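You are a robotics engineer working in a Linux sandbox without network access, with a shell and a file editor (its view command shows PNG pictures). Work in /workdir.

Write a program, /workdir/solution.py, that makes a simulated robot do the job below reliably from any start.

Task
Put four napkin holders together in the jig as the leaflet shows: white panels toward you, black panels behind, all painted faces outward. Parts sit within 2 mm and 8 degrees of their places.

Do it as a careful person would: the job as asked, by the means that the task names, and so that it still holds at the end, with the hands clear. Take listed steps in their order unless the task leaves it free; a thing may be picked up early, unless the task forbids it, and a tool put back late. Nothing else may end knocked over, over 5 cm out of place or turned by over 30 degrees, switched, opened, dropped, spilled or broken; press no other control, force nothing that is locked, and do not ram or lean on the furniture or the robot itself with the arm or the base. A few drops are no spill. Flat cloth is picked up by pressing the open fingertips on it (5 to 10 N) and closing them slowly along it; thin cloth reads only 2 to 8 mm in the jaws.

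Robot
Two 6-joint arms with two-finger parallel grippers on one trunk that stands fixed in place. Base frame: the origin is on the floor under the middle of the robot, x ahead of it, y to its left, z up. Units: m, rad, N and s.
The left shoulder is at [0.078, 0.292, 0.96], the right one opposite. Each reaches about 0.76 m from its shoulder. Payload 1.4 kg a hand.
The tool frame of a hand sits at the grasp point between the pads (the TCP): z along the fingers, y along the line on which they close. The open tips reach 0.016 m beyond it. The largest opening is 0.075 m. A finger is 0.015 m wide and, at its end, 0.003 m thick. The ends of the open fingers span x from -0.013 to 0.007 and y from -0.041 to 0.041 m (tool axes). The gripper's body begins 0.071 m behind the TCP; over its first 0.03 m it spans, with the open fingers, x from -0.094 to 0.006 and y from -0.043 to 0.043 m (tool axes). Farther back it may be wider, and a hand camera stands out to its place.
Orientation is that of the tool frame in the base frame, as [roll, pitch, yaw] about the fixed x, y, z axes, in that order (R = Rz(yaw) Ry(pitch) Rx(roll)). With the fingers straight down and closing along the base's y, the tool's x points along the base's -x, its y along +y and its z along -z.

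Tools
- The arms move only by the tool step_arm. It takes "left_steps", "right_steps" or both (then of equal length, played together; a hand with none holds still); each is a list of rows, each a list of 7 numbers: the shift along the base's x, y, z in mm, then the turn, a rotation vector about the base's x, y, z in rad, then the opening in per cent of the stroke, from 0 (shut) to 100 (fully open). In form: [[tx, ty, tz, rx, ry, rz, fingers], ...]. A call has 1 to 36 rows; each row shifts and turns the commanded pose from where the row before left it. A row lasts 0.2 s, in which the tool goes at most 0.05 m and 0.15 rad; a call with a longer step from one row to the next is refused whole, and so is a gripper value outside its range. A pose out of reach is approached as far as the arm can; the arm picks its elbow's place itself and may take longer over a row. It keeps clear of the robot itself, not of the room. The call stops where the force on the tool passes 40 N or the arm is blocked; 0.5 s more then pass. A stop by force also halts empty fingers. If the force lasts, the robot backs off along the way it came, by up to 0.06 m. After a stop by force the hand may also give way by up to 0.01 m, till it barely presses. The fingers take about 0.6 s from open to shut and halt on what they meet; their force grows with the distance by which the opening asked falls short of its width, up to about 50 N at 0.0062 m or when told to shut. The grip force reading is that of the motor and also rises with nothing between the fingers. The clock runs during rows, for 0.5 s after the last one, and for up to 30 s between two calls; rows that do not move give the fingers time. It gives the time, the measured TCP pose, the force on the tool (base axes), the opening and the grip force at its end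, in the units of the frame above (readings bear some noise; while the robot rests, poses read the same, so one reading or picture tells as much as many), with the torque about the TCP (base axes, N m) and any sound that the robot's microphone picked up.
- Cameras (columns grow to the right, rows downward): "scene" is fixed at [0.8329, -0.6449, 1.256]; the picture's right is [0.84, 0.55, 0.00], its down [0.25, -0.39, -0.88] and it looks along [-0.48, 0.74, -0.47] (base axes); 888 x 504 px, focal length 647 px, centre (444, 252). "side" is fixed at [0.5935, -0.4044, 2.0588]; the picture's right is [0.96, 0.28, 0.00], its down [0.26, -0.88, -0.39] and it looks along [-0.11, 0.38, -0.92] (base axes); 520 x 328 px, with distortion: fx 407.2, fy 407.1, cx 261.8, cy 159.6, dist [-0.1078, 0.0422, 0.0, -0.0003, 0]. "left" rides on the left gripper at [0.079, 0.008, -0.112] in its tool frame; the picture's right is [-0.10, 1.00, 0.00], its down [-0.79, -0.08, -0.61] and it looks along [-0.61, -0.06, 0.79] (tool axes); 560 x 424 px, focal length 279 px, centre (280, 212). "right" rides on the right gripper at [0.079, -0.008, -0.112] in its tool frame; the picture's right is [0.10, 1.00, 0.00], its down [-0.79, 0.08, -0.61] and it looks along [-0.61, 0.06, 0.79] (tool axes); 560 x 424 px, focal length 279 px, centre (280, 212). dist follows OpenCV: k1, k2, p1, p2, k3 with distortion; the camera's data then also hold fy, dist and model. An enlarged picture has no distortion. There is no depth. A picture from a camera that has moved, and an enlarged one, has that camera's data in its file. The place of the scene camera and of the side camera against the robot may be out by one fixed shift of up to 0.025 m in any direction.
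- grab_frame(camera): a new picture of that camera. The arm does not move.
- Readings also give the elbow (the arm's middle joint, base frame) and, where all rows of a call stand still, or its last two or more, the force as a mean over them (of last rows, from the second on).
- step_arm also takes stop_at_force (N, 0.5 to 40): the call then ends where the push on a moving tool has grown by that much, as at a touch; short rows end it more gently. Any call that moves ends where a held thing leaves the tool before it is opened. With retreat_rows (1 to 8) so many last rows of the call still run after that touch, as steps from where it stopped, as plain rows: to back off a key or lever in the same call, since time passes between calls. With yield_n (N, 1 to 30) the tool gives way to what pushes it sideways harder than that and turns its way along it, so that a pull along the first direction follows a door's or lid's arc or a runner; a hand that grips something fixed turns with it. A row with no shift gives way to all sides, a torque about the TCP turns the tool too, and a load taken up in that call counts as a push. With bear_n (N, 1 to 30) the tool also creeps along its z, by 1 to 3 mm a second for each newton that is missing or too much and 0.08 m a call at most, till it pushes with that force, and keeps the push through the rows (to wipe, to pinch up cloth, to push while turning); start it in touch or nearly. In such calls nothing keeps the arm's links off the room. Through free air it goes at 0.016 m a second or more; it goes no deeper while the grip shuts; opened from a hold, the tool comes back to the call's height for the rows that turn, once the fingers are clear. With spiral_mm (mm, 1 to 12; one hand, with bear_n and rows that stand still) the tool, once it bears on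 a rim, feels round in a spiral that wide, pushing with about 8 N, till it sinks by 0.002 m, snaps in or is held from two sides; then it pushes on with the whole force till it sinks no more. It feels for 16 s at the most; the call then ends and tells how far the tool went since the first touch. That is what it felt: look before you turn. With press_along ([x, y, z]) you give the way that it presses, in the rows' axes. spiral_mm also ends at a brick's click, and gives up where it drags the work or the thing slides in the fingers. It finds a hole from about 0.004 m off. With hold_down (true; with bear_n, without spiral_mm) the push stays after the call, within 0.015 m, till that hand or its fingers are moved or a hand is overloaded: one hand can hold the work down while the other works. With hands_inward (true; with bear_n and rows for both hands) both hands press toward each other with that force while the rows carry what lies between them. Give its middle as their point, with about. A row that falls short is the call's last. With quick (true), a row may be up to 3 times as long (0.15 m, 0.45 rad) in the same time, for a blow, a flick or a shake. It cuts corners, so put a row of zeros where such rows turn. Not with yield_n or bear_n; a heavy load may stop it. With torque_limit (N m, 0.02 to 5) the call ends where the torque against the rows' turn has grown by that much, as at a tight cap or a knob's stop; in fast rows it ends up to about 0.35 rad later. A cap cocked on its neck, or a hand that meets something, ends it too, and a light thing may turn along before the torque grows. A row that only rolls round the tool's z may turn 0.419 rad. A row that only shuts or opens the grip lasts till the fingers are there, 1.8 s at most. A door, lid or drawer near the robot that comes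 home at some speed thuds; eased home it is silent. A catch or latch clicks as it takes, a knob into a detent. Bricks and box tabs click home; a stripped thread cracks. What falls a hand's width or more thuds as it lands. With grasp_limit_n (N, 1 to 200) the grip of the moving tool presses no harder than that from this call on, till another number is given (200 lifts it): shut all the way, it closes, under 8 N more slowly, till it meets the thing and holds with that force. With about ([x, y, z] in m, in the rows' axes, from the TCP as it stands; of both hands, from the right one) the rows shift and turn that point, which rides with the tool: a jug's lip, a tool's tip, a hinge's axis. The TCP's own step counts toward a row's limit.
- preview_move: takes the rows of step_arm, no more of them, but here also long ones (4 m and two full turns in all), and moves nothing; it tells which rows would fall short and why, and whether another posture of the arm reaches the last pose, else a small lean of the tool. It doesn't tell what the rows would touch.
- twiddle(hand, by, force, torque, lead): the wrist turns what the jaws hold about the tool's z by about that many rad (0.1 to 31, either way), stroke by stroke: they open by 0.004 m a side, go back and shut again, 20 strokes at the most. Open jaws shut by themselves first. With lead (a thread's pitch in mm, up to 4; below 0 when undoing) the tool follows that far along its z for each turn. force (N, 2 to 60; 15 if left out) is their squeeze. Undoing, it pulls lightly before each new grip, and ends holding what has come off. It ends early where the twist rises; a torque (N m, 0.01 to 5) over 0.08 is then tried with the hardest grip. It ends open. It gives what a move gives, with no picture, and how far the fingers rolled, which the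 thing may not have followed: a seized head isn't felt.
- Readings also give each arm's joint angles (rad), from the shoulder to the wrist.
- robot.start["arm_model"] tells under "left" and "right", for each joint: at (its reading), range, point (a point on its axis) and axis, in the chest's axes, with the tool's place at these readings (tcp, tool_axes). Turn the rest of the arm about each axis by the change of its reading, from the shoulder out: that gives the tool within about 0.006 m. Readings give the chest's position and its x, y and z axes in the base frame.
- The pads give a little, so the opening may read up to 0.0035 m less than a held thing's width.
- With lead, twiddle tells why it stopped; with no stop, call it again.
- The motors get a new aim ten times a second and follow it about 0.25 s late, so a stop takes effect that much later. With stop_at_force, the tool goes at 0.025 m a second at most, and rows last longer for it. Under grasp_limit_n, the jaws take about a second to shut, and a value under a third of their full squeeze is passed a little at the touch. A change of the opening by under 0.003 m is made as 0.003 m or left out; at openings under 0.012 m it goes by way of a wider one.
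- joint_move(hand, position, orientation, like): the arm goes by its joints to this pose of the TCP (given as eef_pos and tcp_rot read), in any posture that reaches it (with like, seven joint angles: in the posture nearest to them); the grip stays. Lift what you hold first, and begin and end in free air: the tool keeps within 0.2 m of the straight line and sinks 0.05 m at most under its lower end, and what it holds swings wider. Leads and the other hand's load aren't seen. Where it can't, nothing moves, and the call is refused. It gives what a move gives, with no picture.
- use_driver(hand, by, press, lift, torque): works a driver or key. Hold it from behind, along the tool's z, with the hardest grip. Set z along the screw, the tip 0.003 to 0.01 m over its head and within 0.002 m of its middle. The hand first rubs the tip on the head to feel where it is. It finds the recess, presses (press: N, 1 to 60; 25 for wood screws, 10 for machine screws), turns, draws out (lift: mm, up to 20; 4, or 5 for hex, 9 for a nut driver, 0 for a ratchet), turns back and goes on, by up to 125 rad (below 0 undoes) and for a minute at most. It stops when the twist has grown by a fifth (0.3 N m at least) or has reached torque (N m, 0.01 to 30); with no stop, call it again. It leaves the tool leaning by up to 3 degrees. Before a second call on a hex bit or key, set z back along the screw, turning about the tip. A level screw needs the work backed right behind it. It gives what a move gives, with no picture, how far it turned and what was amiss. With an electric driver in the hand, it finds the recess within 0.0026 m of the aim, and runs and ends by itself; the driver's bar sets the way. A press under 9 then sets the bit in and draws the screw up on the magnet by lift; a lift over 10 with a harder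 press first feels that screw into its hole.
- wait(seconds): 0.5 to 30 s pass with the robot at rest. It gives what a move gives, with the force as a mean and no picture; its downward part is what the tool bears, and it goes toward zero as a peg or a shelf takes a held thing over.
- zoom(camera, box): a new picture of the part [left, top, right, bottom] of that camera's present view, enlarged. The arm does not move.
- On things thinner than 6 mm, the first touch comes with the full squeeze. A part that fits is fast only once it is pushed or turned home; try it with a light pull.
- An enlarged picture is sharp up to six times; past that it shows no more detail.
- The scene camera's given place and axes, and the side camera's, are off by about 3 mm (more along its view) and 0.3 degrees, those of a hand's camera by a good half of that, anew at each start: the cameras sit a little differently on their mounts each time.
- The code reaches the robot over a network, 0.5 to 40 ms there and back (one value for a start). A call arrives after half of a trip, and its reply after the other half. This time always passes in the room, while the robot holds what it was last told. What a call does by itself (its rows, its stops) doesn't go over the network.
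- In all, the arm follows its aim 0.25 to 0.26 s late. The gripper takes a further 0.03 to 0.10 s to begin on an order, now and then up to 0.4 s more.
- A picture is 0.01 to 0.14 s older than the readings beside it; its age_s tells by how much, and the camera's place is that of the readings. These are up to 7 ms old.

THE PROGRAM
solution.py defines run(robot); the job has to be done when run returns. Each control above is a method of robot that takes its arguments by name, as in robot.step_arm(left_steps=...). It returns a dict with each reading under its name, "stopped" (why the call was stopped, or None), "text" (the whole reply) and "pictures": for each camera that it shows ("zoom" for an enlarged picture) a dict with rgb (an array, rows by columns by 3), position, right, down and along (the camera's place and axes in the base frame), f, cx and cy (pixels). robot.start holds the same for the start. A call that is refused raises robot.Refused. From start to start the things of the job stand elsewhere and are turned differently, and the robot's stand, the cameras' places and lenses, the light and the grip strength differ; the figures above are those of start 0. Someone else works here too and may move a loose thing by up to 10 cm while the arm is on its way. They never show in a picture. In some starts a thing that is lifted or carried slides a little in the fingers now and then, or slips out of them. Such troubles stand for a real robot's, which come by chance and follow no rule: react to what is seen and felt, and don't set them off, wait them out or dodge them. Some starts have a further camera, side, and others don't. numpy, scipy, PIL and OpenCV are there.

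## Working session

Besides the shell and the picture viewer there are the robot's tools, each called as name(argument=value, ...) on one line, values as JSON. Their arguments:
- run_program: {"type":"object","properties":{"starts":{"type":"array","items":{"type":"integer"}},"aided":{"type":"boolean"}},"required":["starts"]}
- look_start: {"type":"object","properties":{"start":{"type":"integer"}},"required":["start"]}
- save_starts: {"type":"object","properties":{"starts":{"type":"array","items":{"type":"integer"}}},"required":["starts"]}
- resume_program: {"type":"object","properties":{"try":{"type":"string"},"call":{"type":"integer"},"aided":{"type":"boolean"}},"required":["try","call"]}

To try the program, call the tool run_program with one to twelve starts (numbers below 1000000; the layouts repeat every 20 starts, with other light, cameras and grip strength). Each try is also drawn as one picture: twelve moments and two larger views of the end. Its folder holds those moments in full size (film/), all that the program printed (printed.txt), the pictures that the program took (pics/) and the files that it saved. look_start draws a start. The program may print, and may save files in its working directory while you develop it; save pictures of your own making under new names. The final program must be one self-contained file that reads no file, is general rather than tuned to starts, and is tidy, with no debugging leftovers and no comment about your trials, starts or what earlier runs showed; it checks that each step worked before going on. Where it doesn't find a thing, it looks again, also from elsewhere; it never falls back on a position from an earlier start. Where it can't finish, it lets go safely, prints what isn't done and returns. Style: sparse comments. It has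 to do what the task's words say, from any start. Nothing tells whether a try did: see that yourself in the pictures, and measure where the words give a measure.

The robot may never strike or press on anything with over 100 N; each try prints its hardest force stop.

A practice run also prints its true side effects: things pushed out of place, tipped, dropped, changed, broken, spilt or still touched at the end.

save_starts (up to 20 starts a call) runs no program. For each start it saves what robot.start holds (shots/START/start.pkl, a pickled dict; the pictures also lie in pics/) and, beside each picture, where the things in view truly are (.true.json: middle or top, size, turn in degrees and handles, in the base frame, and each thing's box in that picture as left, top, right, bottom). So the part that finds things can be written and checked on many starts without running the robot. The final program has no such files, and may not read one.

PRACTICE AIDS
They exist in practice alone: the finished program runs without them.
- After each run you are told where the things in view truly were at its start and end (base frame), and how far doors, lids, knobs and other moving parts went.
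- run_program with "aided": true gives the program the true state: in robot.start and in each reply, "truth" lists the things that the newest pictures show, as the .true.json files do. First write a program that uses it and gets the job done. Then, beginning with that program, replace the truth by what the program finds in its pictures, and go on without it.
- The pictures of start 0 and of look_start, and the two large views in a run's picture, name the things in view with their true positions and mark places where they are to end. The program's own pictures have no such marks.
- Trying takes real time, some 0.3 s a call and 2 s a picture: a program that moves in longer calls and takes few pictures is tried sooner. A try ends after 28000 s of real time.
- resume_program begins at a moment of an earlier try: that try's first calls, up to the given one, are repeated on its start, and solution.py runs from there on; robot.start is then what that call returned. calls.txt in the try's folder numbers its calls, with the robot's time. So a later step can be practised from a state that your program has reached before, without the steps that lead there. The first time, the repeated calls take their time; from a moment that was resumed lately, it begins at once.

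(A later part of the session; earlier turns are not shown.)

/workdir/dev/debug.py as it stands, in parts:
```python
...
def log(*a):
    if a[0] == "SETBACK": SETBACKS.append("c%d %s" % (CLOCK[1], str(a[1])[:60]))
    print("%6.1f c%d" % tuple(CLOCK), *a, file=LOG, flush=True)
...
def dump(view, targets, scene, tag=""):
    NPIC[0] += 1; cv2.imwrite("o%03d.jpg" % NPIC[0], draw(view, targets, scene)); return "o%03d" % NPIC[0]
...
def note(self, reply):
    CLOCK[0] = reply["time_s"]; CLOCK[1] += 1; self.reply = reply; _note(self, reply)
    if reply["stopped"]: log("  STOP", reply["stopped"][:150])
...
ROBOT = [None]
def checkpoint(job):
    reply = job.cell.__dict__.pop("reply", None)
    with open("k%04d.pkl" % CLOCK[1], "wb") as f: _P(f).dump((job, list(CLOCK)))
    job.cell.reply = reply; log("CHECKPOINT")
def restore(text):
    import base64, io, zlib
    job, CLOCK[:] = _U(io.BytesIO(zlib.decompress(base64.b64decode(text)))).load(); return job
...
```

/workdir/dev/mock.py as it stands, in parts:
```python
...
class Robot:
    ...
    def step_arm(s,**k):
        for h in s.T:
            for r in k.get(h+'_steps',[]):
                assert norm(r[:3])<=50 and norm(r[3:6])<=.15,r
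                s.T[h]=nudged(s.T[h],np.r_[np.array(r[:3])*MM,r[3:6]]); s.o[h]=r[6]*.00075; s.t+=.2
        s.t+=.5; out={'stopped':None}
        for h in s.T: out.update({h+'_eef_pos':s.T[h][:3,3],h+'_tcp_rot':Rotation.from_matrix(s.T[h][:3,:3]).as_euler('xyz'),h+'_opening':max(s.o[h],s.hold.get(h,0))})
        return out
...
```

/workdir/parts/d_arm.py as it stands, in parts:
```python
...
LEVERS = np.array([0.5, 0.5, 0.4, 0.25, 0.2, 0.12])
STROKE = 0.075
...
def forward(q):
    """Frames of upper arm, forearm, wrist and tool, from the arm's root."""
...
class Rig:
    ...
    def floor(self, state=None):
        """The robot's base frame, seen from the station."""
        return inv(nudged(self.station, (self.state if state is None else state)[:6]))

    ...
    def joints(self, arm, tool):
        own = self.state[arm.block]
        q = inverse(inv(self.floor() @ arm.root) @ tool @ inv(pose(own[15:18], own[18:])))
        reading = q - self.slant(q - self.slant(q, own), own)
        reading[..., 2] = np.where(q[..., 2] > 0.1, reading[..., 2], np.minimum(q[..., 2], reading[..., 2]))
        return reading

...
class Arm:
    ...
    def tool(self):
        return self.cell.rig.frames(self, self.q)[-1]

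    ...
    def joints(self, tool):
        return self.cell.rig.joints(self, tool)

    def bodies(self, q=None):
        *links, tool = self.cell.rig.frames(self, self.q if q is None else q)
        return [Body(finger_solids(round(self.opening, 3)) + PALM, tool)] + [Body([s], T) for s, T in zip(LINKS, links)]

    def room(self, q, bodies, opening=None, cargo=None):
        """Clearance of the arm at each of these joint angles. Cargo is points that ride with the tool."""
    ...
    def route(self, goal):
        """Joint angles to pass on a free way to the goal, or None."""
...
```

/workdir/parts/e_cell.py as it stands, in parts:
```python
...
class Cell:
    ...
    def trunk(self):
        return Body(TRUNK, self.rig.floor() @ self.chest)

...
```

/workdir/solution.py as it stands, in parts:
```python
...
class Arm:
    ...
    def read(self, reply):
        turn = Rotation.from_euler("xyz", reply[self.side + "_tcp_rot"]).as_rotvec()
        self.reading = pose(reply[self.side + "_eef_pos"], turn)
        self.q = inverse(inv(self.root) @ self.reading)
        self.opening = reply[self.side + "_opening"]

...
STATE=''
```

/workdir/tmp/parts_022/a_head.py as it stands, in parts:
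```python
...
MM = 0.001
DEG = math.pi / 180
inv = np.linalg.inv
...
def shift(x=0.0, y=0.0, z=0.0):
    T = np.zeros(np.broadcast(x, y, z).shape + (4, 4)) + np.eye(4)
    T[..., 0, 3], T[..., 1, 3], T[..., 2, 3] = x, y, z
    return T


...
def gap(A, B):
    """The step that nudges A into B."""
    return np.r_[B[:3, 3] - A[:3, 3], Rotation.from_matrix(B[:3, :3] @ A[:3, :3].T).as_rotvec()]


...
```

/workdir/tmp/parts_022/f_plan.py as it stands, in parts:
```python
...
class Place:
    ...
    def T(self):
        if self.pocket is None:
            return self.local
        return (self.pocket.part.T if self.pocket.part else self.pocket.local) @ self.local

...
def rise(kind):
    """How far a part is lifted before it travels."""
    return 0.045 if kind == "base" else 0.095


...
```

```bash
cd /workdir && cat dev/debug.py dev/main_t.py dev/main_x.py dev/lib.py dev/mock.py dev/t_far.py dev/lg.sh dev/ed.py
```

```text
# ---- dev only
import pickle, time, sys, traceback
np.set_printoptions(precision=2, suppress=True, linewidth=170)
U = np.repeat([1000, 1 / DEG], 3)
LOG = open("log.txt", "w"); CLOCK = [0, 0]; NPIC = [0]; DUMP = dict(fits=False)
SETBACKS = []
def log(*a):
    if a[0] == "SETBACK": SETBACKS.append("c%d %s" % (CLOCK[1], str(a[1])[:60]))
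    print("%6.1f c%d" % tuple(CLOCK), *a, file=LOG, flush=True)
def six(T): return gap(np.eye(4), T) * U
def draw(view, targets, scene):
    im = np.clip(view.rgb[..., ::-1], 0, 255).astype(np.uint8).copy()
    e = Edges(view, targets, scene, 3, 7)
    if len(e.points):
        for p, a, b in zip(e.pixels, *e.peaks()):
            cv2.circle(im, tuple(np.rint(p * 16).astype(int)), 16, (255, 255, 0) if b > .3 and abs(a) < 1 else (0, 0, 255), -1, cv2.LINE_AA, 4)
    if view.covers:
        g = np.stack(np.meshgrid(np.arange(0, view.size[0], 4.), np.arange(0, view.size[1], 4.)), -1)
        for c in cv2.findContours((view.cast(g, view.covers)[2] >= 0).astype(np.uint8), cv2.RETR_LIST, cv2.CHAIN_APPROX_SIMPLE)[0]:
            cv2.polylines(im, [(c * 4).astype(np.int32)], True, (255, 0, 255), 1)
    return im
def dump(view, targets, scene, tag=""):
    NPIC[0] += 1; cv2.imwrite("o%03d.jpg" % NPIC[0], draw(view, targets, scene)); return "o%03d" % NPIC[0]
_fit_camera, _fit_body, _note, _shoot = fit_camera, fit_body, Cell.note, Cell.shoot
def fit_camera(view, targets, scene, prior):
    views = [view]; T = view.T; r = _fit_camera(view, targets, scene, prior)
    log("  cam", views[0].name, "%.2f %d" % (r.share, r.count), gap(T, views[0].T) * U, dump(views[0], targets, scene) if DUMP["fits"] or r.share < .5 else ""); return r
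def fit_body(views, body, scene, prior):
    T = body.T; r = _fit_body(views, body, scene, prior); sc = scene if body in scene else scene + [body]
    if hasattr(body, "kind"):
        with open("f%04d.pkl" % (NPIC[0] + 1), "wb") as f: _P(f).dump((views, [v.covers for v in views], body, T, scene, prior, r.share, r.count))
    log("  fit", getattr(body, "kind", "-"), [v.name for v in views], "%.2f %d" % (r.share, r.count), "moved", gap(T, body.T) * U, "at", six(body.T), *([dump(v, [body], sc) for v in views] if DUMP["fits"] else [])); return r
def note(self, reply):
    CLOCK[0] = reply["time_s"]; CLOCK[1] += 1; self.reply = reply; _note(self, reply)
    if reply["stopped"]: log("  STOP", reply["stopped"][:150])
def shoot(self, camera, box=None):
    CLOCK[1] += 1; v = _shoot(self, camera, box); v.name = camera[0] + str(CLOCK[1]) + ("z" if box is not None else ""); return v
Cell.note, Cell.shoot, View.name = note, shoot, "start"
_step = Arm.step
def step(self, rows, **o):
    T = self.tool if self.cell.rig else np.eye(4); rows = np.array(rows); r = _step(self, rows, **o); R = self.cell.rig.floor()[:3, :3] if self.cell.rig else np.eye(3); p = self.cell.reply
    log(" ", self.side[0], len(rows), "cmd", (np.kron(np.eye(2), R) @ rows.sum(0) * U).round(1), "got", (gap(T, self.tool if self.cell.rig else T) * U).round(1), "F", (R @ p[self.side + "_ft_force"]).round(), "open %.1f" % (self.opening * 1e3), o or ""); return r
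Arm.step = step
def _step2(self, rows, **o):
    r = step(self, rows, **o)
    if "bear_n" in o: log("  TEXT", self.cell.reply["text"].split("time_s")[0][:330].replace("\n", " "), "...", self.cell.reply["text"][-200:].replace("\n", " "))
    return r
Arm.step = _step2
class _P(pickle.Pickler):
    def persistent_id(self, o):
        if (isinstance(o, type) or o is _noview) and globals().get(o.__name__) is o and o.__module__ == View.__module__: return o.__name__
        return "robot" if o is ROBOT[0] else None
    def reducer_override(self, o):
        if isinstance(o, View): return (_noview, ({k: v for k, v in o.__dict__.items() if k not in ("rgb", "covers")},))
        return NotImplemented
def _noview(d):
    v = View.__new__(View); v.__dict__.update(d); v.covers = []; v.rgb = np.zeros((v.size[1], v.size[0], 3), np.float32); return v
class _U(pickle.Unpickler):
    def persistent_load(self, k): return ROBOT[0] if k == "robot" else globals()[k]
ROBOT = [None]
def checkpoint(job):
    reply = job.cell.__dict__.pop("reply", None)
    with open("k%04d.pkl" % CLOCK[1], "wb") as f: _P(f).dump((job, list(CLOCK)))
    job.cell.reply = reply; log("CHECKPOINT")
def restore(text):
    import base64, io, zlib
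    job, CLOCK[:] = _U(io.BytesIO(zlib.decompress(base64.b64decode(text)))).load(); return job
def _wrap(cls, name):
    f = getattr(cls, name)
    def g(self, *a, **k):
        checkpoint(self); log(name.upper(), *[getattr(x, "side", getattr(x, "kind", "")) for x in a]); return f(self, *a, **k)
    setattr(cls, name, g)
for _n in ("pick", "insert", "hand_over", "lay_down", "drag", "inspect"):
    if hasattr(Job, _n): _wrap(Job, _n)
def run(robot):
    DUMP["fits"]=DUMPALL; ROBOT[0]=robot
    t=time.process_time()
    job=restore(STATE) if STATE else Job(robot); cell=job.cell
    try:
        if not STATE: cell.survey()
        job.work()
        print("DONE")
    except Setback as e: print("GAVE UP",e)
    except Exception: traceback.print_exc()
    if cell.rig: job.leave()
    print("cpu %.0f"%(time.process_time()-t), "setbacks:", SETBACKS)
DUMPALL=True
def checkpoint(job): pass
def run(robot):
    DUMP["fits"]=False; ROBOT[0]=robot
    job=restore(STATE); cell=job.cell; arm=cell.arms[0]
    def preview(arm,q):
        change=q-arm.q; n=min(36,2+int(max(abs(change)@LEVERS/.03,abs(change).sum()/.1)))
        qs=arm.q+np.linspace(0,1,n+1)[:,None]*change; R=arm.root@forward(qs)[-1]
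        rows=[[*map(float,r[:3]/MM),*map(float,r[3:]),100*arm.asked/STROKE] for r in map(gap,R,R[1:])]
        return qs[1:],robot.preview_move(**{arm.side+"_steps":rows})
    qs,r=preview(arm,arm.joints(shift(z=-.03)@arm.tool)); print(r["text"][:900]); print({k:v for k,v in r.items() if k not in("text","pictures")})
    arm.move(shift(z=.03)@arm.tool); arm.park()
    out=[]
    for arm in cell.arms[:1]:
      for name in ["trunk"]*45+["self"]*20+["other"]*25:
        bodies={"trunk":[cell.trunk()],"self":[],"other":arm.other.bodies()}[name]
        while True:
            q=random.uniform(LOWEST,HIGHEST,(300,6)); q[:,0]=random.uniform(-1.6,1,300)
            T=(arm.root@forward(q)[-1]); q=q[(T[:,2,2]<.1)&(T[:,2,3]>.76)&(T[:,0,3]>.1)]
            room=arm.room(q,bodies); rest=arm.room(q,[cell.trunk()]+arm.other.bodies()) if name=="self" else arm.room(q,[])
            k=np.flatnonzero((room<-.002)&(room>-.02)&((rest>.015) if name!="self" else (abs(rest-room)<1e-6)))
            if len(k): break
        qs,r=preview(arm,q[k[0]]); out.append((name,qs,r["text"]))
    pickle.dump(out,open("prev.pkl","wb"))
    for o in out[::18]: print(o[0],o[2][:420])
import glob, json, pickle, sys, time, os
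for f in sorted(glob.glob('/workdir/parts/*.py')): exec(open(f).read())
from PIL import Image
np.set_printoptions(precision=2, suppress=True, linewidth=170)
U = np.repeat([1000, 1 / DEG], 3)
def six(T): return gap(np.eye(4), T) * U
def picture(path):
    p = json.load(open(path[:-4] + '.json')); p['rgb'] = np.array(Image.open(path).convert('RGB')); return p
class Fake:
    def __init__(s, start): s.start = pickle.load(open(f'/workdir/shots/{start}/start.pkl', 'rb'))
class Loader(pickle.Unpickler):
    def persistent_load(self, k): return None if k == "robot" else globals()[k]
def _noview(d):
    v = View.__new__(View); v.__dict__.update(d); v.covers = []; v.rgb = np.zeros((v.size[1], v.size[0], 3), np.float32); return v
def checkpoint(path): return Loader(open(path, 'rb')).load()[0]
def replay(cell, arm, path, locate=True):
    v = View(picture(path)); q = inverse(inv(arm.root) @ v.stated @ inv(inv(arm.reading0) @ arm.lens.stated)); cell.rig.moved(arm, q - arm.q); arm.q = q
    cell.shoot = lambda *a: v; cell.sync()
    return arm.locate() if locate else arm.place_view(v)
def prepare(cell, start):
    s = Fake(start % 20).start
    for arm in cell.arms: arm.reading0 = pose(s[arm.side + '_eef_pos'], Rotation.from_euler('xyz', s[arm.side + '_tcp_rot']).as_rotvec())
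"""Kinematic dry run of the whole job from true layouts."""
exec(open('dev/lib.py').read())
import traceback, collections
V=os.environ.get('V')
def log(*a):
    if V and a[0] in('CHOOSE','HOLD','SETBACK'): print('   ',*a)
    if a[0]=='SETBACK': EV.append('!'+str(a[1])[:40])
class Robot:
    class Refused(Exception): pass
    def wait(s,seconds): return s.step_arm()
    def __init__(s,start):
        s.start=Fake(start).start; s.hold={}; s.t=0
        s.T={h:pose(s.start[h+'_eef_pos'],Rotation.from_euler('xyz',s.start[h+'_tcp_rot']).as_rotvec()) for h in('left','right')}; s.o={'left':.075,'right':.075}
    def step_arm(s,**k):
        for h in s.T:
            for r in k.get(h+'_steps',[]):
                assert norm(r[:3])<=50 and norm(r[3:6])<=.15,r
                s.T[h]=nudged(s.T[h],np.r_[np.array(r[:3])*MM,r[3:6]]); s.o[h]=r[6]*.00075; s.t+=.2
        s.t+=.5; out={'stopped':None}
        for h in s.T: out.update({h+'_eef_pos':s.T[h][:3,3],h+'_tcp_rot':Rotation.from_matrix(s.T[h][:3,:3]).as_euler('xyz'),h+'_opening':max(s.o[h],s.hold.get(h,0))})
        return out
class Dummy: placed=True
Arm.locate=lambda s,b=None:Dummy(); Arm.shoot=lambda s,b=None:Dummy()
def refit(self,part,views,priors):
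    if part not in [a.load for a in self.arms]:
        for p in JOB.places:
            if p.kind==part.kind and not p.part:
                for T in p.variants():
                    if amiss(T,part.T)<.008: part.T=T
    return True
Cell.refit=refit; Cell.ground=lambda *a:None; Cell.forget=lambda *a:None
_clasp=Job.clasp
def clasp(self,arm,part,width): self.cell.robot.hold[arm.side]=width-.001; _clasp(self,arm,part,width)
Job.clasp=clasp
def wrap(n,f):
    def g(self,*a):
        if len(EV)>90: raise RuntimeError('loop')
        if V and n=='drag': print('   drag',six(a[0].T).round())
        EV.append(n[0]+(a[0].side[0].upper() if hasattr(a[0],'side') else '')); 
        for arm in self.cell.arms:
            if not arm.load: self.cell.robot.hold[arm.side]=0
        return f(self,*a)
    setattr(Job,n,g)
for n in('pick','insert','hand_over','lay_down','drag'): wrap(n,getattr(Job,n))
def setup(start,seed):
    global JOB,EV,random
    random=np.random.default_rng(seed); EV=[]
    w=pickle.load(open(f'tmp/lay_{start}.pkl','rb'))
    JOB=job=Job(Robot(start)); cell=job.cell; cell.rig=Rig(w['station'],False)
    for arm in cell.arms: cell.rig.state[arm.block][:9]=random.normal(size=9)*np.r_[.5,.5,.8,1.5,1.8,2.2,.3,.3,.3]*DEG+np.r_[[0]*6,.6,0,.6]*DEG
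    cell.leaflet=Body(leaflet_solids(),w['leaflet']); cell.parts+=[Part('base',T) for T in w['bases']]
    return job
if __name__=='__main__':
  for a in sys.argv[1:]:
    job=setup(int(a)%20,int(a)); t=time.time(); r='ok'
    try: job.work()
    except Setback as e: r='GAVE UP'
    except Exception: traceback.print_exc(); r='CRASH'
    print(a,r,'%.0fs sim %.0f'%(time.time()-t,job.cell.robot.t),' '.join(EV).replace('iL','iL|').replace('iR','iR|').replace('| ','|')[:330],flush=True)
exec(open('dev/lib.py').read())
print([ (j['range']) for j in Fake(0).start['arm_model']['left']['joints']] if 'joints' in Fake(0).start['arm_model']['left'] else Fake(0).start['arm_model']['left'].keys())
for f in sys.argv[1:]:
    job=checkpoint(f); cell=job.cell; plan=job.plan
    part=max((p for p in cell.parts if p.kind=='black' and p.racked), key=lambda p:p.T[1,3])
    x,z,tilt,flip=grid(np.arange(-56,-20,3)*MM,np.arange(30,72,3)*MM,np.arange(-100,-20,2.5)*DEG,[0,math.pi])
    poses=shift(x,0,z)@rot('y',math.pi+tilt)@rot('z',flip)
    tips=carry(poses,[[0,0,.016]])[:,0]
    arm=cell.arms[0]; tools=part.T@poses
    q=arm.joints(shift(z=np.array([0,.15,.5,1])*.095)[:,None]@tools)
    e=q[...,2].min(0); slack=516*(np.cos(.11)-np.cos(np.maximum(e,0)/2))+np.minimum(e,0)*130
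    ok=(slack>-3)&(np.delete(np.minimum(q-LOWEST,HIGHEST-q),2,-1).min((0,2))>0)&(tips[:,0]>-.038)&(tips[:,2]<.06)
    idx=np.flatnonzero(ok); B=plan.surroundings(part)
    room=np.min([arm.room(q[l,idx],B,.014) for l in range(4)],0)
    print(f,len(idx))
    for t in np.unique(tilt):
        m=(tilt[idx]==t)
        if m.any():
            good=m&(room>0)
            if good.any():
                k=np.argmax(np.where(good,slack[idx],-99)); i=idx[k]
                print('  tilt %.1f x %.0f z %.0f flip %.0f slack %.1f room %.1f tip'%(t/DEG,x[i]*1e3,z[i]*1e3,flip[i],slack[i],room[k]*1e3),tips[i]*1e3,q[:,i,2], good.sum())
            else: print('  tilt %.1f best room %.1f'%(t/DEG,room[m].max()*1e3))
#!/bin/bash
# dev/lg.sh run pattern [from_call to_call] [width]
sed -e 's/  */ /g' -e 's/\[ /[/g' -e 's/ \]/]/g' -e 's/np.float64//g' $1/log.txt | awk -v a=${3:-0} -v b=${4:-99999} '{c=substr($2,2)+0; if(c>=a&&c<=b)print}' | grep -E "$2" | cut -c1-${5:-160}
A_,B,C,D,E_,F,G=['parts/'+n+'.py' for n in 'a_head b_shapes c_vision d_arm e_cell f_plan g_job'.split()]
def sub(f,a,b,n=1):
    s=open(f).read(); assert s.count(a)>=1,(f,a); open(f,'w').write(s.replace(a,b) if n==0 else s.replace(a,b,n))
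def between(f,a,b,new):
    s=open(f).read(); i=s.index(a); j=s.index(b,i) if b else len(s); open(f,'w').write(s[:i]+new+s[j:])
```

```bash
cd /workdir && cp -r parts tmp/parts_027 && cat > dev/build.sh <<'EOF'
#!/bin/bash
# dev/build.sh [main [checkpoint.pkl]] -> dev build with logging; no argument: final build
cd /workdir
if [ -z "$1" ]; then cat parts/*.py | grep -v '^ *log(' > solution.py; else
cat parts/*.py dev/debug.py dev/$1.py > solution.py
python3 -c "
import sys,zlib,base64
print('STATE=%r'%(base64.b64encode(zlib.compress(open(sys.argv[1],'rb').read())).decode() if len(sys.argv)>1 else ''))" $2 >> solution.py; fi
python3 -c "import ast;ast.parse(open('solution.py').read())"
EOF
python3 dev/t_far.py runs/027_start104/k0315.pkl runs/027_start106/k0311.pkl; nproc; free -g
```

```text
dict_keys(['at', 'range', 'point', 'axis', 'slides', 'tcp', 'tool_axes'])
runs/027_start104/k0315.pkl 2057
  tilt -100.0 best room -68.9
  tilt -97.5 best room -63.4
  tilt -95.0 best room -57.6
  tilt -92.5 best room -51.7
  tilt -90.0 best room -45.5
  tilt -87.5 best room -37.5
  tilt -85.0 best room -32.3
  tilt -82.5 best room -27.0
  tilt -80.0 best room -21.4
  tilt -77.5 best room -12.7
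  tilt -75.0 best room -12.9
  tilt -72.5 best room -12.1
  tilt -70.0 best room -8.8
  tilt -67.5 best room -3.1
  tilt -65.0 x -50 z 63 flip 0 slack 24.1 room 0.3 tip [-35.5    0.    56.24] [0.75 0.75 0.73 0.65] 20
  tilt -62.5 x -50 z 57 flip 0 slack 17.7 room 0.7 tip [-35.81   0.    49.61] [0.68 0.68 0.65 0.57] 32
  tilt -60.0 x -50 z 51 flip 0 slack 11.1 room 1.2 tip [-36.14   0.    43.  ] [0.6  0.6  0.57 0.47] 32
  tilt -57.5 x -50 z 45 flip 0 slack 4.2 room 1.8 tip [-36.51   0.    36.4 ] [0.5  0.5  0.47 0.34] 20
  tilt -55.0 x -50 z 39 flip 0 slack -2.8 room 2.4 tip [-36.89   0.    29.82] [0.38 0.37 0.33 0.07] 1
runs/027_start106/k0311.pkl 2037
  tilt -100.0 best room -68.9
  tilt -97.5 best room -63.4
  tilt -95.0 best room -57.6
  tilt -92.5 best room -51.7
  tilt -90.0 best room -45.5
  tilt -87.5 best room -37.5
  tilt -85.0 best room -32.3
  tilt -82.5 best room -27.0
  tilt -80.0 best room -21.4
  tilt -77.5 best room -12.7
  tilt -75.0 best room -12.9
  tilt -72.5 best room -12.1
  tilt -70.0 best room -8.8
  tilt -67.5 best room -3.1
  tilt -65.0 x -50 z 63 flip 0 slack 23.6 room 0.3 tip [-35.5    0.    56.24] [0.75 0.74 0.72 0.65] 20
  tilt -62.5 x -50 z 57 flip 0 slack 17.1 room 0.7 tip [-35.81   0.    49.61] [0.68 0.67 0.65 0.56] 30
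  tilt -60.0 x -50 z 51 flip 0 slack 10.3 room 1.2 tip [-36.14   0.    43.  ] [0.6  0.59 0.56 0.46] 29
  tilt -57.5 x -50 z 45 flip 0 slack 3.3 room 1.8 tip [-36.51   0.    36.4 ] [0.5  0.49 0.46 0.32] 16
  tilt -55.0 best room -3.6
2
               total        used        free      shared  buff/cache   available
Mem:               3           0           3           0           0           3
Swap:              0           0           0
```

```bash
cd /workdir && cat > dev/t_states.py <<'EOF'
exec(open('dev/lib.py').read())
out=[]
for d in sorted(glob.glob('runs/02[2-9]_start*'))+sorted(glob.glob('runs/0[3-9]*_start*')):
    ks=sorted(glob.glob(d+'/k*.pkl'))
    if len(ks)<6: continue
    try: job=checkpoint(ks[-1])
    except Exception as e: print(d,e); continue
    r=job.cell.rig; st=inv(r.floor())
    print(d[5:], (st[:2,3]*1e3).round(), round(math.degrees(math.atan2(st[1,0],st[0,0])),1), 'L',(r.state[6:15]/DEG).round(1),'R',(r.state[27:36]/DEG).round(1))
    out.append(r.state)
pickle.dump(out,open('tmp/states.pkl','wb'))
o=np.array(out); print((o[:,6:15].std(0)/DEG).round(1),(o[:,27:36].std(0)/DEG).round(1))
EOF
python3 dev/t_states.py; for i in $(seq 0 19); do python3 -c "
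import pickle,numpy as np
w=pickle.load(open('tmp/lay_$i.pkl','rb'));T=w['station'];print($i,(T[:2,3]*1e3).round(),round(np.degrees(np.arctan2(T[1,0],T[0,0])),1),end='; ')"; done
```

```text
022_start22 [455.  42.] -45.6 L [-0.7 -0.3  0.6  1.7 -1.3 -3.2 -0.1  0.7  0.4] R [-1.3  1.3 -0.4  5.5 -1.1 -0.9 -0.8  0.3  1. ]
022_start31 [472.  41.] -45.8 L [-0.7 -0.4  0.  -2.1 -0.4  0.1  0.3  0.6  0.7] R [-0.5  1.2 -1.   0.9  1.1 -0.7 -0.4  0.5  0.4]
022_start39 [467.  48.] -44.6 L [-0.1 -0.5  0.1  1.  -1.3 -2.5  0.5  0.3  0.1] R [ 1.   0.4 -0.2  0.5  1.7 -2.6 -0.1 -0.   0.4]
023_start100 [467. 111.] -46.1 L [-1.3 -0.6 -0.1 -0.5 -0.8  2.8  0.6  0.6  0.4] R [-1.   0.8 -0.1  2.5  1.1  1.4 -0.2 -0.   0.5]
023_start101 [ 452. -299.] -89.6 L [ 0.8  0.8 -0.3  5.5 -1.1 -1.6  0.6 -0.7  0.3] R [ 0.8 -0.1 -0.4  2.6  1.3 -0.2  0.2  0.9  0.9]
023_start107 [ 463. -303.] -90.5 L [-0.2 -0.1  0.7 -1.6 -0.4 -2.1  0.6  0.3  0.4] R [-1.  -0.4  0.7 -1.3 -1.7 -2.   0.1  0.7  0.7]
023_start109 [472.  42.] -45.5 L [-1.3 -0.5  0.1 -1.8 -2.2  0.7  0.6  0.4  0.5] R [-0.1  0.5 -0.8  0.9  1.5 -2.3  0.5 -0.2  0.5]
023_start112 [473.  39.] -45.5 L [ 0.1 -0.5  0.2 -2.4  2.  -0.9  0.4  0.8  0.4] R [-0.3 -0.2  0.4 -0.8  1.7 -0.4  0.2  0.3  0.5]
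023_start115 [467.  52.] -44.2 L [ 0.7  0.3 -0.6  1.3 -0.5  1.3 -0.1  0.9  0.2] R [ 1.5  0.1 -0.2 -0.1  2.  -0.7  0.1 -0.   0.2]
027_start102 [455.  42.] -45.8 L [-0.7 -0.3 -0.1  2.  -1.4 -3.2  0.4  1.   0.9] R [-1.3  1.5 -1.5  5.8 -1.2 -1.  -0.5  1.2  0.8]
027_start103 [472.  30.] -46.8 L [-1.1 -0.2 -0.1 -2.7  1.7 -2.3  0.3  0.6  0.6] R [-1.7  0.2 -0.1  1.9  1.4 -2.5  0.1  0.5  0.8]
027_start104 [485.  40.] -45.8 L [-0.5 -0.2 -0.4 -5.2  0.8  0.9  0.1  0.9  0.7] R [-0.9  0.8 -0.3 -1.9  0.8  0.4 -0.5 -0.1  0. ]
027_start105 [437.  89.] -44.0 L [ 1.4 -0.9  0.4 -0.3  1.3  2.1  1.1  0.1  0.7] R [ 0.9  0.1 -0.4 -1.8 -0.2 -0.6  0.4 -0.   0.5]
027_start106 [474.  25.] -47.5 L [-2.3  0.2 -0.4 -4.2  1.5  0.6  0.   0.4  0.2] R [-2.8  1.  -0.5  3.6  0.8 -3.1 -0.3 -0.   0.4]
027_start108 [443.  85.] -44.3 L [ 0.7 -0.2 -0.2 -1.8 -0.4  1.3  0.4  0.6  0.5] R [ 1.6  0.2 -0.  -3.1  3.  -0.9  0.1 -0.2  0.6]
[0.9 0.4 0.3 2.6 1.3 1.9 0.3 0.4 0.2] [1.2 0.6 0.5 2.6 1.3 1.2 0.3 0.4 0.3]
0 [470. 117.] -45.0; 1 [ 464. -300.] -90.0; 2 [470.  46.] -45.0; 3 [470.  46.] -45.0; 4 [470.  46.] -45.0; 5 [434.  81.] -45.0; 6 [470.  46.] -45.0; 7 [ 464. -300.] -90.0; 8 [434.  81.] -45.0; 9 [470.  46.] -45.0; 10 [470.  46.] -45.0; 11 [470.  46.] -45.0; 12 [470.  46.] -45.0; 13 [434. 152.] -45.0; 14 [434. 152.] -45.0; 15 [470.  46.] -45.0; 16 [470. 117.] -45.0; 17 [434. 152.] -45.0; 18 [ 464. -300.] -90.0; 19 [470.  46.] -45.0; 
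```

```bash
cd /workdir && dev/lg.sh runs/027_start102 "cmd|STOP|SETBACK|HOLD|HAND|PICK|CHOOSE" 600 640 260; grep -n -E "^ *6(1[5-9]|2[0-3])\b" runs/027_start102/calls.txt | cut -c1-700; ls runs/027_start102/k0*.pkl | tr '\n' ' '
```

```text
1160.4 c600 r 3 cmd [0. 0. 0. 0. 0. 0.] got [-0. 0. -0.1 0. -0. 0.] F [0. 0. 1.] open 13.9 
1168.0 c601 r 35 cmd [143.5 54.5 94.4 -13. -73.8 24.8] got [139.8 49.6 89.2 -9.7 -69.3 35.8] F [0. -2. -1.] open 13.9 
1177.5 c603 r 42 cmd [-0.2 -7.1 -31.8 -66.6 -44.5 41.3] got [3.9 -9.2 -24.3 -60.4 -41.2 53.1] F [2. 6. -0.] open 13.9 
1178.4 c604 r 2 cmd [-1.1 0.5 1.1 -0. 0.1 -0.1] got [-1.2 1.2 2.9 0.1 0. 0.] F [-2. -6. -1.] open 13.9 
1180.0 c607 r 4 cmd [0.9 2.5 -53.3 -0.6 -0. -0.1] got [0.8 0.5 -53.1 -0.8 0.1 -0.2] F [1. 1. 0.] open 13.9 
1182.5 c609 r 9 cmd [0.2 0.4 -41. -0.2 -0. -0.] got [-0.5 0.6 -40.1 0.1 0. 0.1] F [-0. 0. 0.] open 13.9 {'stop_at_force': 20}
1183.4 c611 r 1 cmd [-0.3 -0.6 -1.1 -0.5 -0. -0.1] got [-1.3 -0.8 -3. -0.7 0.1 0.1] F [-1. -6. 0.] open 13.9 {'stop_at_force': 20}
1184.3 c613 r 1 cmd [-0.1 0.2 1.3 0.1 -0. -0.] got [1. 0.7 2.2 0.2 -0. -0.1] F [-1. -2. -0.] open 13.9 {'stop_at_force': 20}
1185.7 c615 r 3 cmd [0. 0. 0. 0. 0. 0.] got [0.2 -0.8 0.2 -0.2 -0.1 -0.1] F [1. 3. 2.] open 3.1 
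1187.2 c616 r 5 cmd [-0.1 -0.2 18. 0. -0. -0.] got [-0.1 1.2 18. 0.4 -0. 0.1] F [-0. -3. -0.] open 3.1 
1189.0 c617 r 6 cmd [-0. -1.7 76.8 -0.4 0. -0.1] got [-0.3 0.4 81.5 0.7 -0.3 -0.] F [-1. -4. 0.] open 3.1 
1189.0 c617 HOLD right [13.76 0. 57.37 173.87 0. 46.58] [1.07 inf]
1191.2 c618 STOP stopped in row 4 (right hand): the force on the tool passed its limit at 40 N (the readings are from after the stop); the commanded pose is now the me
1191.2 c618 r 50 cmd [-324.2 -11.4 -11.8 5.2 83.4 -161.7] got [-4.9 -3.9 -35.4 -0.3 1.9 -3.2] F [-1. -7. -2.] open 3.1 
1191.2 c618 SETBACK the right arm was stopped on its way: stopped in row 4 (right hand): the force on the tool passed its limit at 40 N (the readings are from after the stop); the commanded pose is now the measured one
1191.2 c618 HOLD right [13.76 0. 57.37 173.87 0. 46.58] [1.07 inf]
1195.5 c619 r 19 cmd [-149.7 -37.7 -33.1 10.9 29. -39.] got [-142.7 -1.7 -20.2 19.1 22.6 -41.6] F [-1. -8. -2.] open 3.1 
1202.9 c620 r 34 cmd [-176.9 -8.2 51.4 -29. 53.1 -122.4] got [-180.8 -33.2 52.6 -33.6 33.2 -130.4] F [1. 3. -0.] open 3.1 
1207.0 c621 r 18 cmd [5.2 35.3 3.3 -6.1 -5.4 2.1] got [8.9 57.7 6. 1.3 -6.4 2.2] F [-0. -6. -3.] open 3.1 
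1208.7 c623 r 5 cmd [-4.5 -20.9 -63.8 -6.5 1.9 0.4] got [-10.1 -45.1 -59.4 -13.4 3.1 0.5] F [-0. 1. 0.] open 3.1 
1223.5 c625 l 47 cmd [209.9 -104.5 -184.2 -13.9 -46.5 -10.4] got [208.3 -99.8 -188.1 -15.3 -45.9 -4.7] F [0. 1. 1.] open 12.1 
1225.2 c629 r 2 cmd [-0.8 25.4 -13.8 7.3 -2.8 -0.2] got [-0.9 23.8 -16.1 7.1 -2.7 0.3] F [-1. -5. 1.] open 3.1 
1226.6 c632 r 1 cmd [2.8 0.4 -1.3 0.1 0.9 -0.1] got [2.8 0.8 -1.4 0.3 0.5 -0.4] F [-1. -5. 1.] open 3.1 
1228.1 c635 r 1 cmd [3. 0. -7.3 -0.2 0.6 -0.] got [2.7 0. -6.1 -0.1 0.4 -0.2] F [-1. -3. -0.] open 3.1 
1229.4 c638 r 1 cmd [0.3 0.3 -0.8 -0. 0.5 0.2] got [0.9 0.8 -2.3 -0.1 0.8 0.1] F [1. 5. -2.] open 3.1 
615:615 1185.7 s step_arm
616:616 1187.2 s step_arm
617:617 1189.0 s step_arm
618:618 1191.2 s step_arm
619:619 1195.5 s step_arm
620:620 1202.9 s step_arm
621:621 1207.0 s step_arm
622:622 1207.0 s grab_frame
623:623 1208.7 s step_arm
runs/027_start102/k0026.pkl runs/027_start102/k0039.pkl runs/027_start102/k0055.pkl runs/027_start102/k0072.pkl runs/027_start102/k0094.pkl runs/027_start102/k0102.pkl runs/027_start102/k0113.pkl runs/027_start102/k0129.pkl runs/027_start102/k0145.pkl runs/027_start102/k0167.pkl runs/027_start102/k0172.pkl runs/027_start102/k0176.pkl runs/027_start102/k0206.pkl runs/027_start102/k0210.pkl runs/027_start102/k0214.pkl runs/027_start102/k0218.pkl runs/027_start102/k0242.pkl runs/027_start102/k0246.pkl runs/027_start102/k0252.pkl runs/027_start102/k0273.pkl runs/027_start102/k0277.pkl runs/027_start102/k0295.pkl runs/027_start102/k0307.pkl runs/027_start102/k0316.pkl runs/027_start102/k0333.pkl runs/027_start102/k0349.pkl runs/027_start102/k0365.pkl runs/027_start102/k0382.pkl runs/027_start102/k0400.pkl runs/027_start102/k0425.pkl runs/027_start102/k0440.pkl runs/027_start102/k0458.pkl runs/027_start102/k0477.pkl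 runs/027_start102/k0508.pkl runs/027_start102/k0524.pkl runs/027_start102/k0549.pkl runs/027_start102/k0565.pkl runs/027_start102/k0597.pkl runs/027_start102/k0617.pkl runs/027_start102/k0618.pkl runs/027_start102/k0769.pkl runs/027_start102/k0788.pkl runs/027_start102/k0804.pkl runs/027_start102/k0839.pkl runs/027_start102/k0856.pkl runs/027_start102/k0879.pkl runs/027_start102/k0899.pkl runs/027_start102/k0925.pkl runs/027_start102/k0926.pkl runs/027_start102/k0955.pkl 
```

```bash
cd /workdir && cat > /tmp/t.py <<'EOF'
exec(open('dev/lib.py').read())
for k in ('0597','0617','0618','0769'):
    job=checkpoint(f'runs/027_start102/k{k}.pkl'); cell=job.cell
    for arm in cell.arms: print(k,arm.side,arm.q, (arm.tool[:3,3]*1e3).round(), (arm.reading[:3,3]*1e3).round(), arm.room(arm.q[None],[cell.trunk()])*1e3, arm.room(arm.q[None],arm.other.bodies())*1e3)
EOF
python3 /tmp/t.py; ls runs/027_start102/ | grep -v -E "^[ofk][0-9]" ; ls runs/027_start102/pics | awk -F_ '$1>=612 && $1<=632' | grep png| tr '\n' ' '; ls runs/027_start102/film
```

```text
0597 left [-0.52  0.83  0.94  0.81  0.16  0.28] [ 64.  27. 116.] [535.  13. 865.] [20.] [20.]
0597 right [ 0.28  0.57  1.8  -0.18 -0.58  0.56] [ 98. -64.  96.] [488. -60. 855.] [20.] [20.]
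0617 left [ 0.35 -0.2   1.5   1.6   0.01  0.01] [-373.   91.  300.] [ 272.  377. 1044.] [20.] [20.]
0617 right [ 0.5   1.16  0.22  1.47  0.53 -1.89] [243. -21. 168.] [ 625. -127.  925.] [20.] [20.]
0618 left [ 0.35 -0.2   1.5   1.6   0.01  0.01] [-373.   91.  300.] [ 272.  377. 1044.] [20.] [20.]
0618 right [ 0.5   1.2   0.27  1.44  0.5  -1.82] [238. -25. 133.] [ 619. -126.  888.] [20.] [20.]
0769 left [-0.1   0.05  2.43 -0.08  0.6  -0.67] [-165.   -9.  112.] [343. 154. 859.] [20.] [20.]
0769 right [ 0.65  1.1   0.54  1.46 -0.51  1.42] [-78. -25. 115.] [392. 102. 864.] [20.] [20.]
calls.txt
film
film.png
log.txt
pics
printed.txt
solution.py
612_left.png 617_left.png 622_right.png 623_zoom.png 624_zoom.png 627_zoom.png 628_zoom.png 630_zoom.png 631_zoom.png 00_0s.png
01_48s.png
02_125s.png
03_183s.png
04_264s.png
05_419s.png
06_591s.png
07_911s.png
08_1076s.png
09_1259s.png
10_1551s.png
11_1770s.png
```

```bash
cd /workdir && cat > dev/main_x.py <<'EOF'
def checkpoint(job): pass
def run(robot):
    DUMP["fits"]=False; ROBOT[0]=robot
    job=restore(STATE); cell=job.cell; arm=cell.arms[1]; part=arm.load
    place=[p for p in job.places if not p.part][0]
    goal=arm.joints(shift(z=rise(part.kind))@place.T@arm.grasp)
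    print("q",arm.q,"goal",goal,"way",arm.route(goal)); print(robot.start["right_joint angles"])
    change=goal-arm.q; count = 2 + int(max(abs(change) @ LEVERS / 0.04, abs(change).sum() / 0.1))
    shares = np.linspace(0, 1, count + 1); shares -= 0.4 * np.sin(2 * math.pi * shares) / (2 * math.pi)
    qs=arm.q+shares[:,None]*change; R=arm.root@forward(qs)[-1]
    rows=[[*map(float,r[:3]/MM),*map(float,r[3:]),100*arm.asked/STROKE] for r in map(gap,R,R[1:])]
    print(np.array(rows)[:6]); print(robot.preview_move(right_steps=rows[:36])["text"][:700])
    for k in range(8):
        r=robot.step_arm(right_steps=rows[k:k+1]); cell.note(r)
        print(k,"want",qs[k+1],"got",arm.q,np.array(r["right_joint angles"]),gap(R[k+1],arm.reading)*U,r["stopped"])
        if r["stopped"] or gap(R[k+1],arm.reading)[2]<-.015: break
EOF
dev/build.sh main_x runs/027_start102/k0617.pkl
```

```text
(no output)
```

resume_program(try="027_start102", call=617)

```text
start 102: the program ran to its end; ended at 1191 s after 2 calls; force stops 4, the hardest at 40 N; side effects: nh back1 is still touched; picture: runs/029_start102/film.png
truly, at the start (base frame, m): white panel middle [0.257, 0.158, 0.783], turned -45.0 degrees; white panel middle [0.291, 0.192, 0.783], turned -45.0 degrees; white panel middle [0.325, 0.226, 0.783], turned -45.0 degrees; white panel middle [0.358, 0.26, 0.783], turned -45.0 degrees; white base middle [0.437, 0.162, 0.759], turned -116.0 degrees; white base middle [0.354, 0.347, 0.743], turned -23.0 degrees; black panel middle [0.582, -0.168, 0.783], turned -45.0 degrees; black panel middle [0.616, -0.134, 0.783], turned -45.0 degrees; black panel middle [0.649, -0.1, 0.783], turned -45.0 degrees; black panel middle [0.683, -0.066, 0.783], turned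 -45.0 degrees; white base middle [0.559, -0.26, 0.743], turned -125.0 degrees; white base middle [0.719, -0.305, 0.756], turned -87.0 degrees; leaflet middle [0.688, 0.185, 0.873], turned -52.0 degrees
truly, at the end (base frame, m): white panel middle [0.257, 0.158, 0.783], turned -45.0 degrees; white panel middle [0.291, 0.192, 0.783], turned -45.0 degrees; white panel middle [0.535, 0.019, 0.789], turned -45.0 degrees; white panel middle [0.443, 0.11, 0.789], turned -45.0 degrees; white base middle [0.393, 0.058, 0.755], turned 135.0 degrees; white base middle [0.457, 0.124, 0.755], turned -45.0 degrees; black panel middle [0.582, -0.168, 0.783], turned -45.0 degrees; black panel middle [0.604, -0.137, 0.847], turned -47.0 degrees; black panel middle [0.563, 0.048, 0.789], turned 135.0 degrees; black panel middle [0.472, 0.139, 0.789], turned 135.0 degrees; white base middle [0.483, -0.033, 0.755], turned 135.0 degrees; white base middle [0.549, 0.033, 0.755], turned 135.0 degrees; leaflet middle [0.688, 0.185, 0.873], turned -52.0 degrees
q [ 0.5   1.16  0.22  1.47  0.53 -1.89] goal [ 0.65  1.1   0.34  1.68 -0.5   1.42] way [array([ 0.65,  1.1 ,  0.34,  1.68, -0.5 ,  1.42])]
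[0.501, 1.157, 0.0, 0.475, 1.227, 2.096, -1.894]
[[-2.49  1.01 -1.79  0.03 -0.   -0.03  0.  ]
 [-2.58  1.06 -1.82  0.03 -0.   -0.03  0.  ]
 [-2.69  1.13 -1.88  0.03 -0.   -0.03  0.  ]
 [-2.83  1.22 -1.95  0.03 -0.   -0.03  0.  ]
 [-3.    1.32 -2.04  0.03 -0.   -0.03  0.  ]
 [-3.2   1.45 -2.14  0.03 -0.   -0.03  0.  ]]
every row is in reach
0 want [ 0.5   1.16  0.23  1.48  0.51 -1.85] got [ 0.5   1.2   0.28  1.43  0.51 -1.86] [ 0.5   1.2   0.    0.52  1.19  2.08 -1.86] [ -1.61  -1.51 -34.91  -1.43   2.67   0.34] stopped in row 1 (right hand): the force on the tool passed its limit at 40 N (the readings are from after the stop); the commanded pose is now the measured one
```

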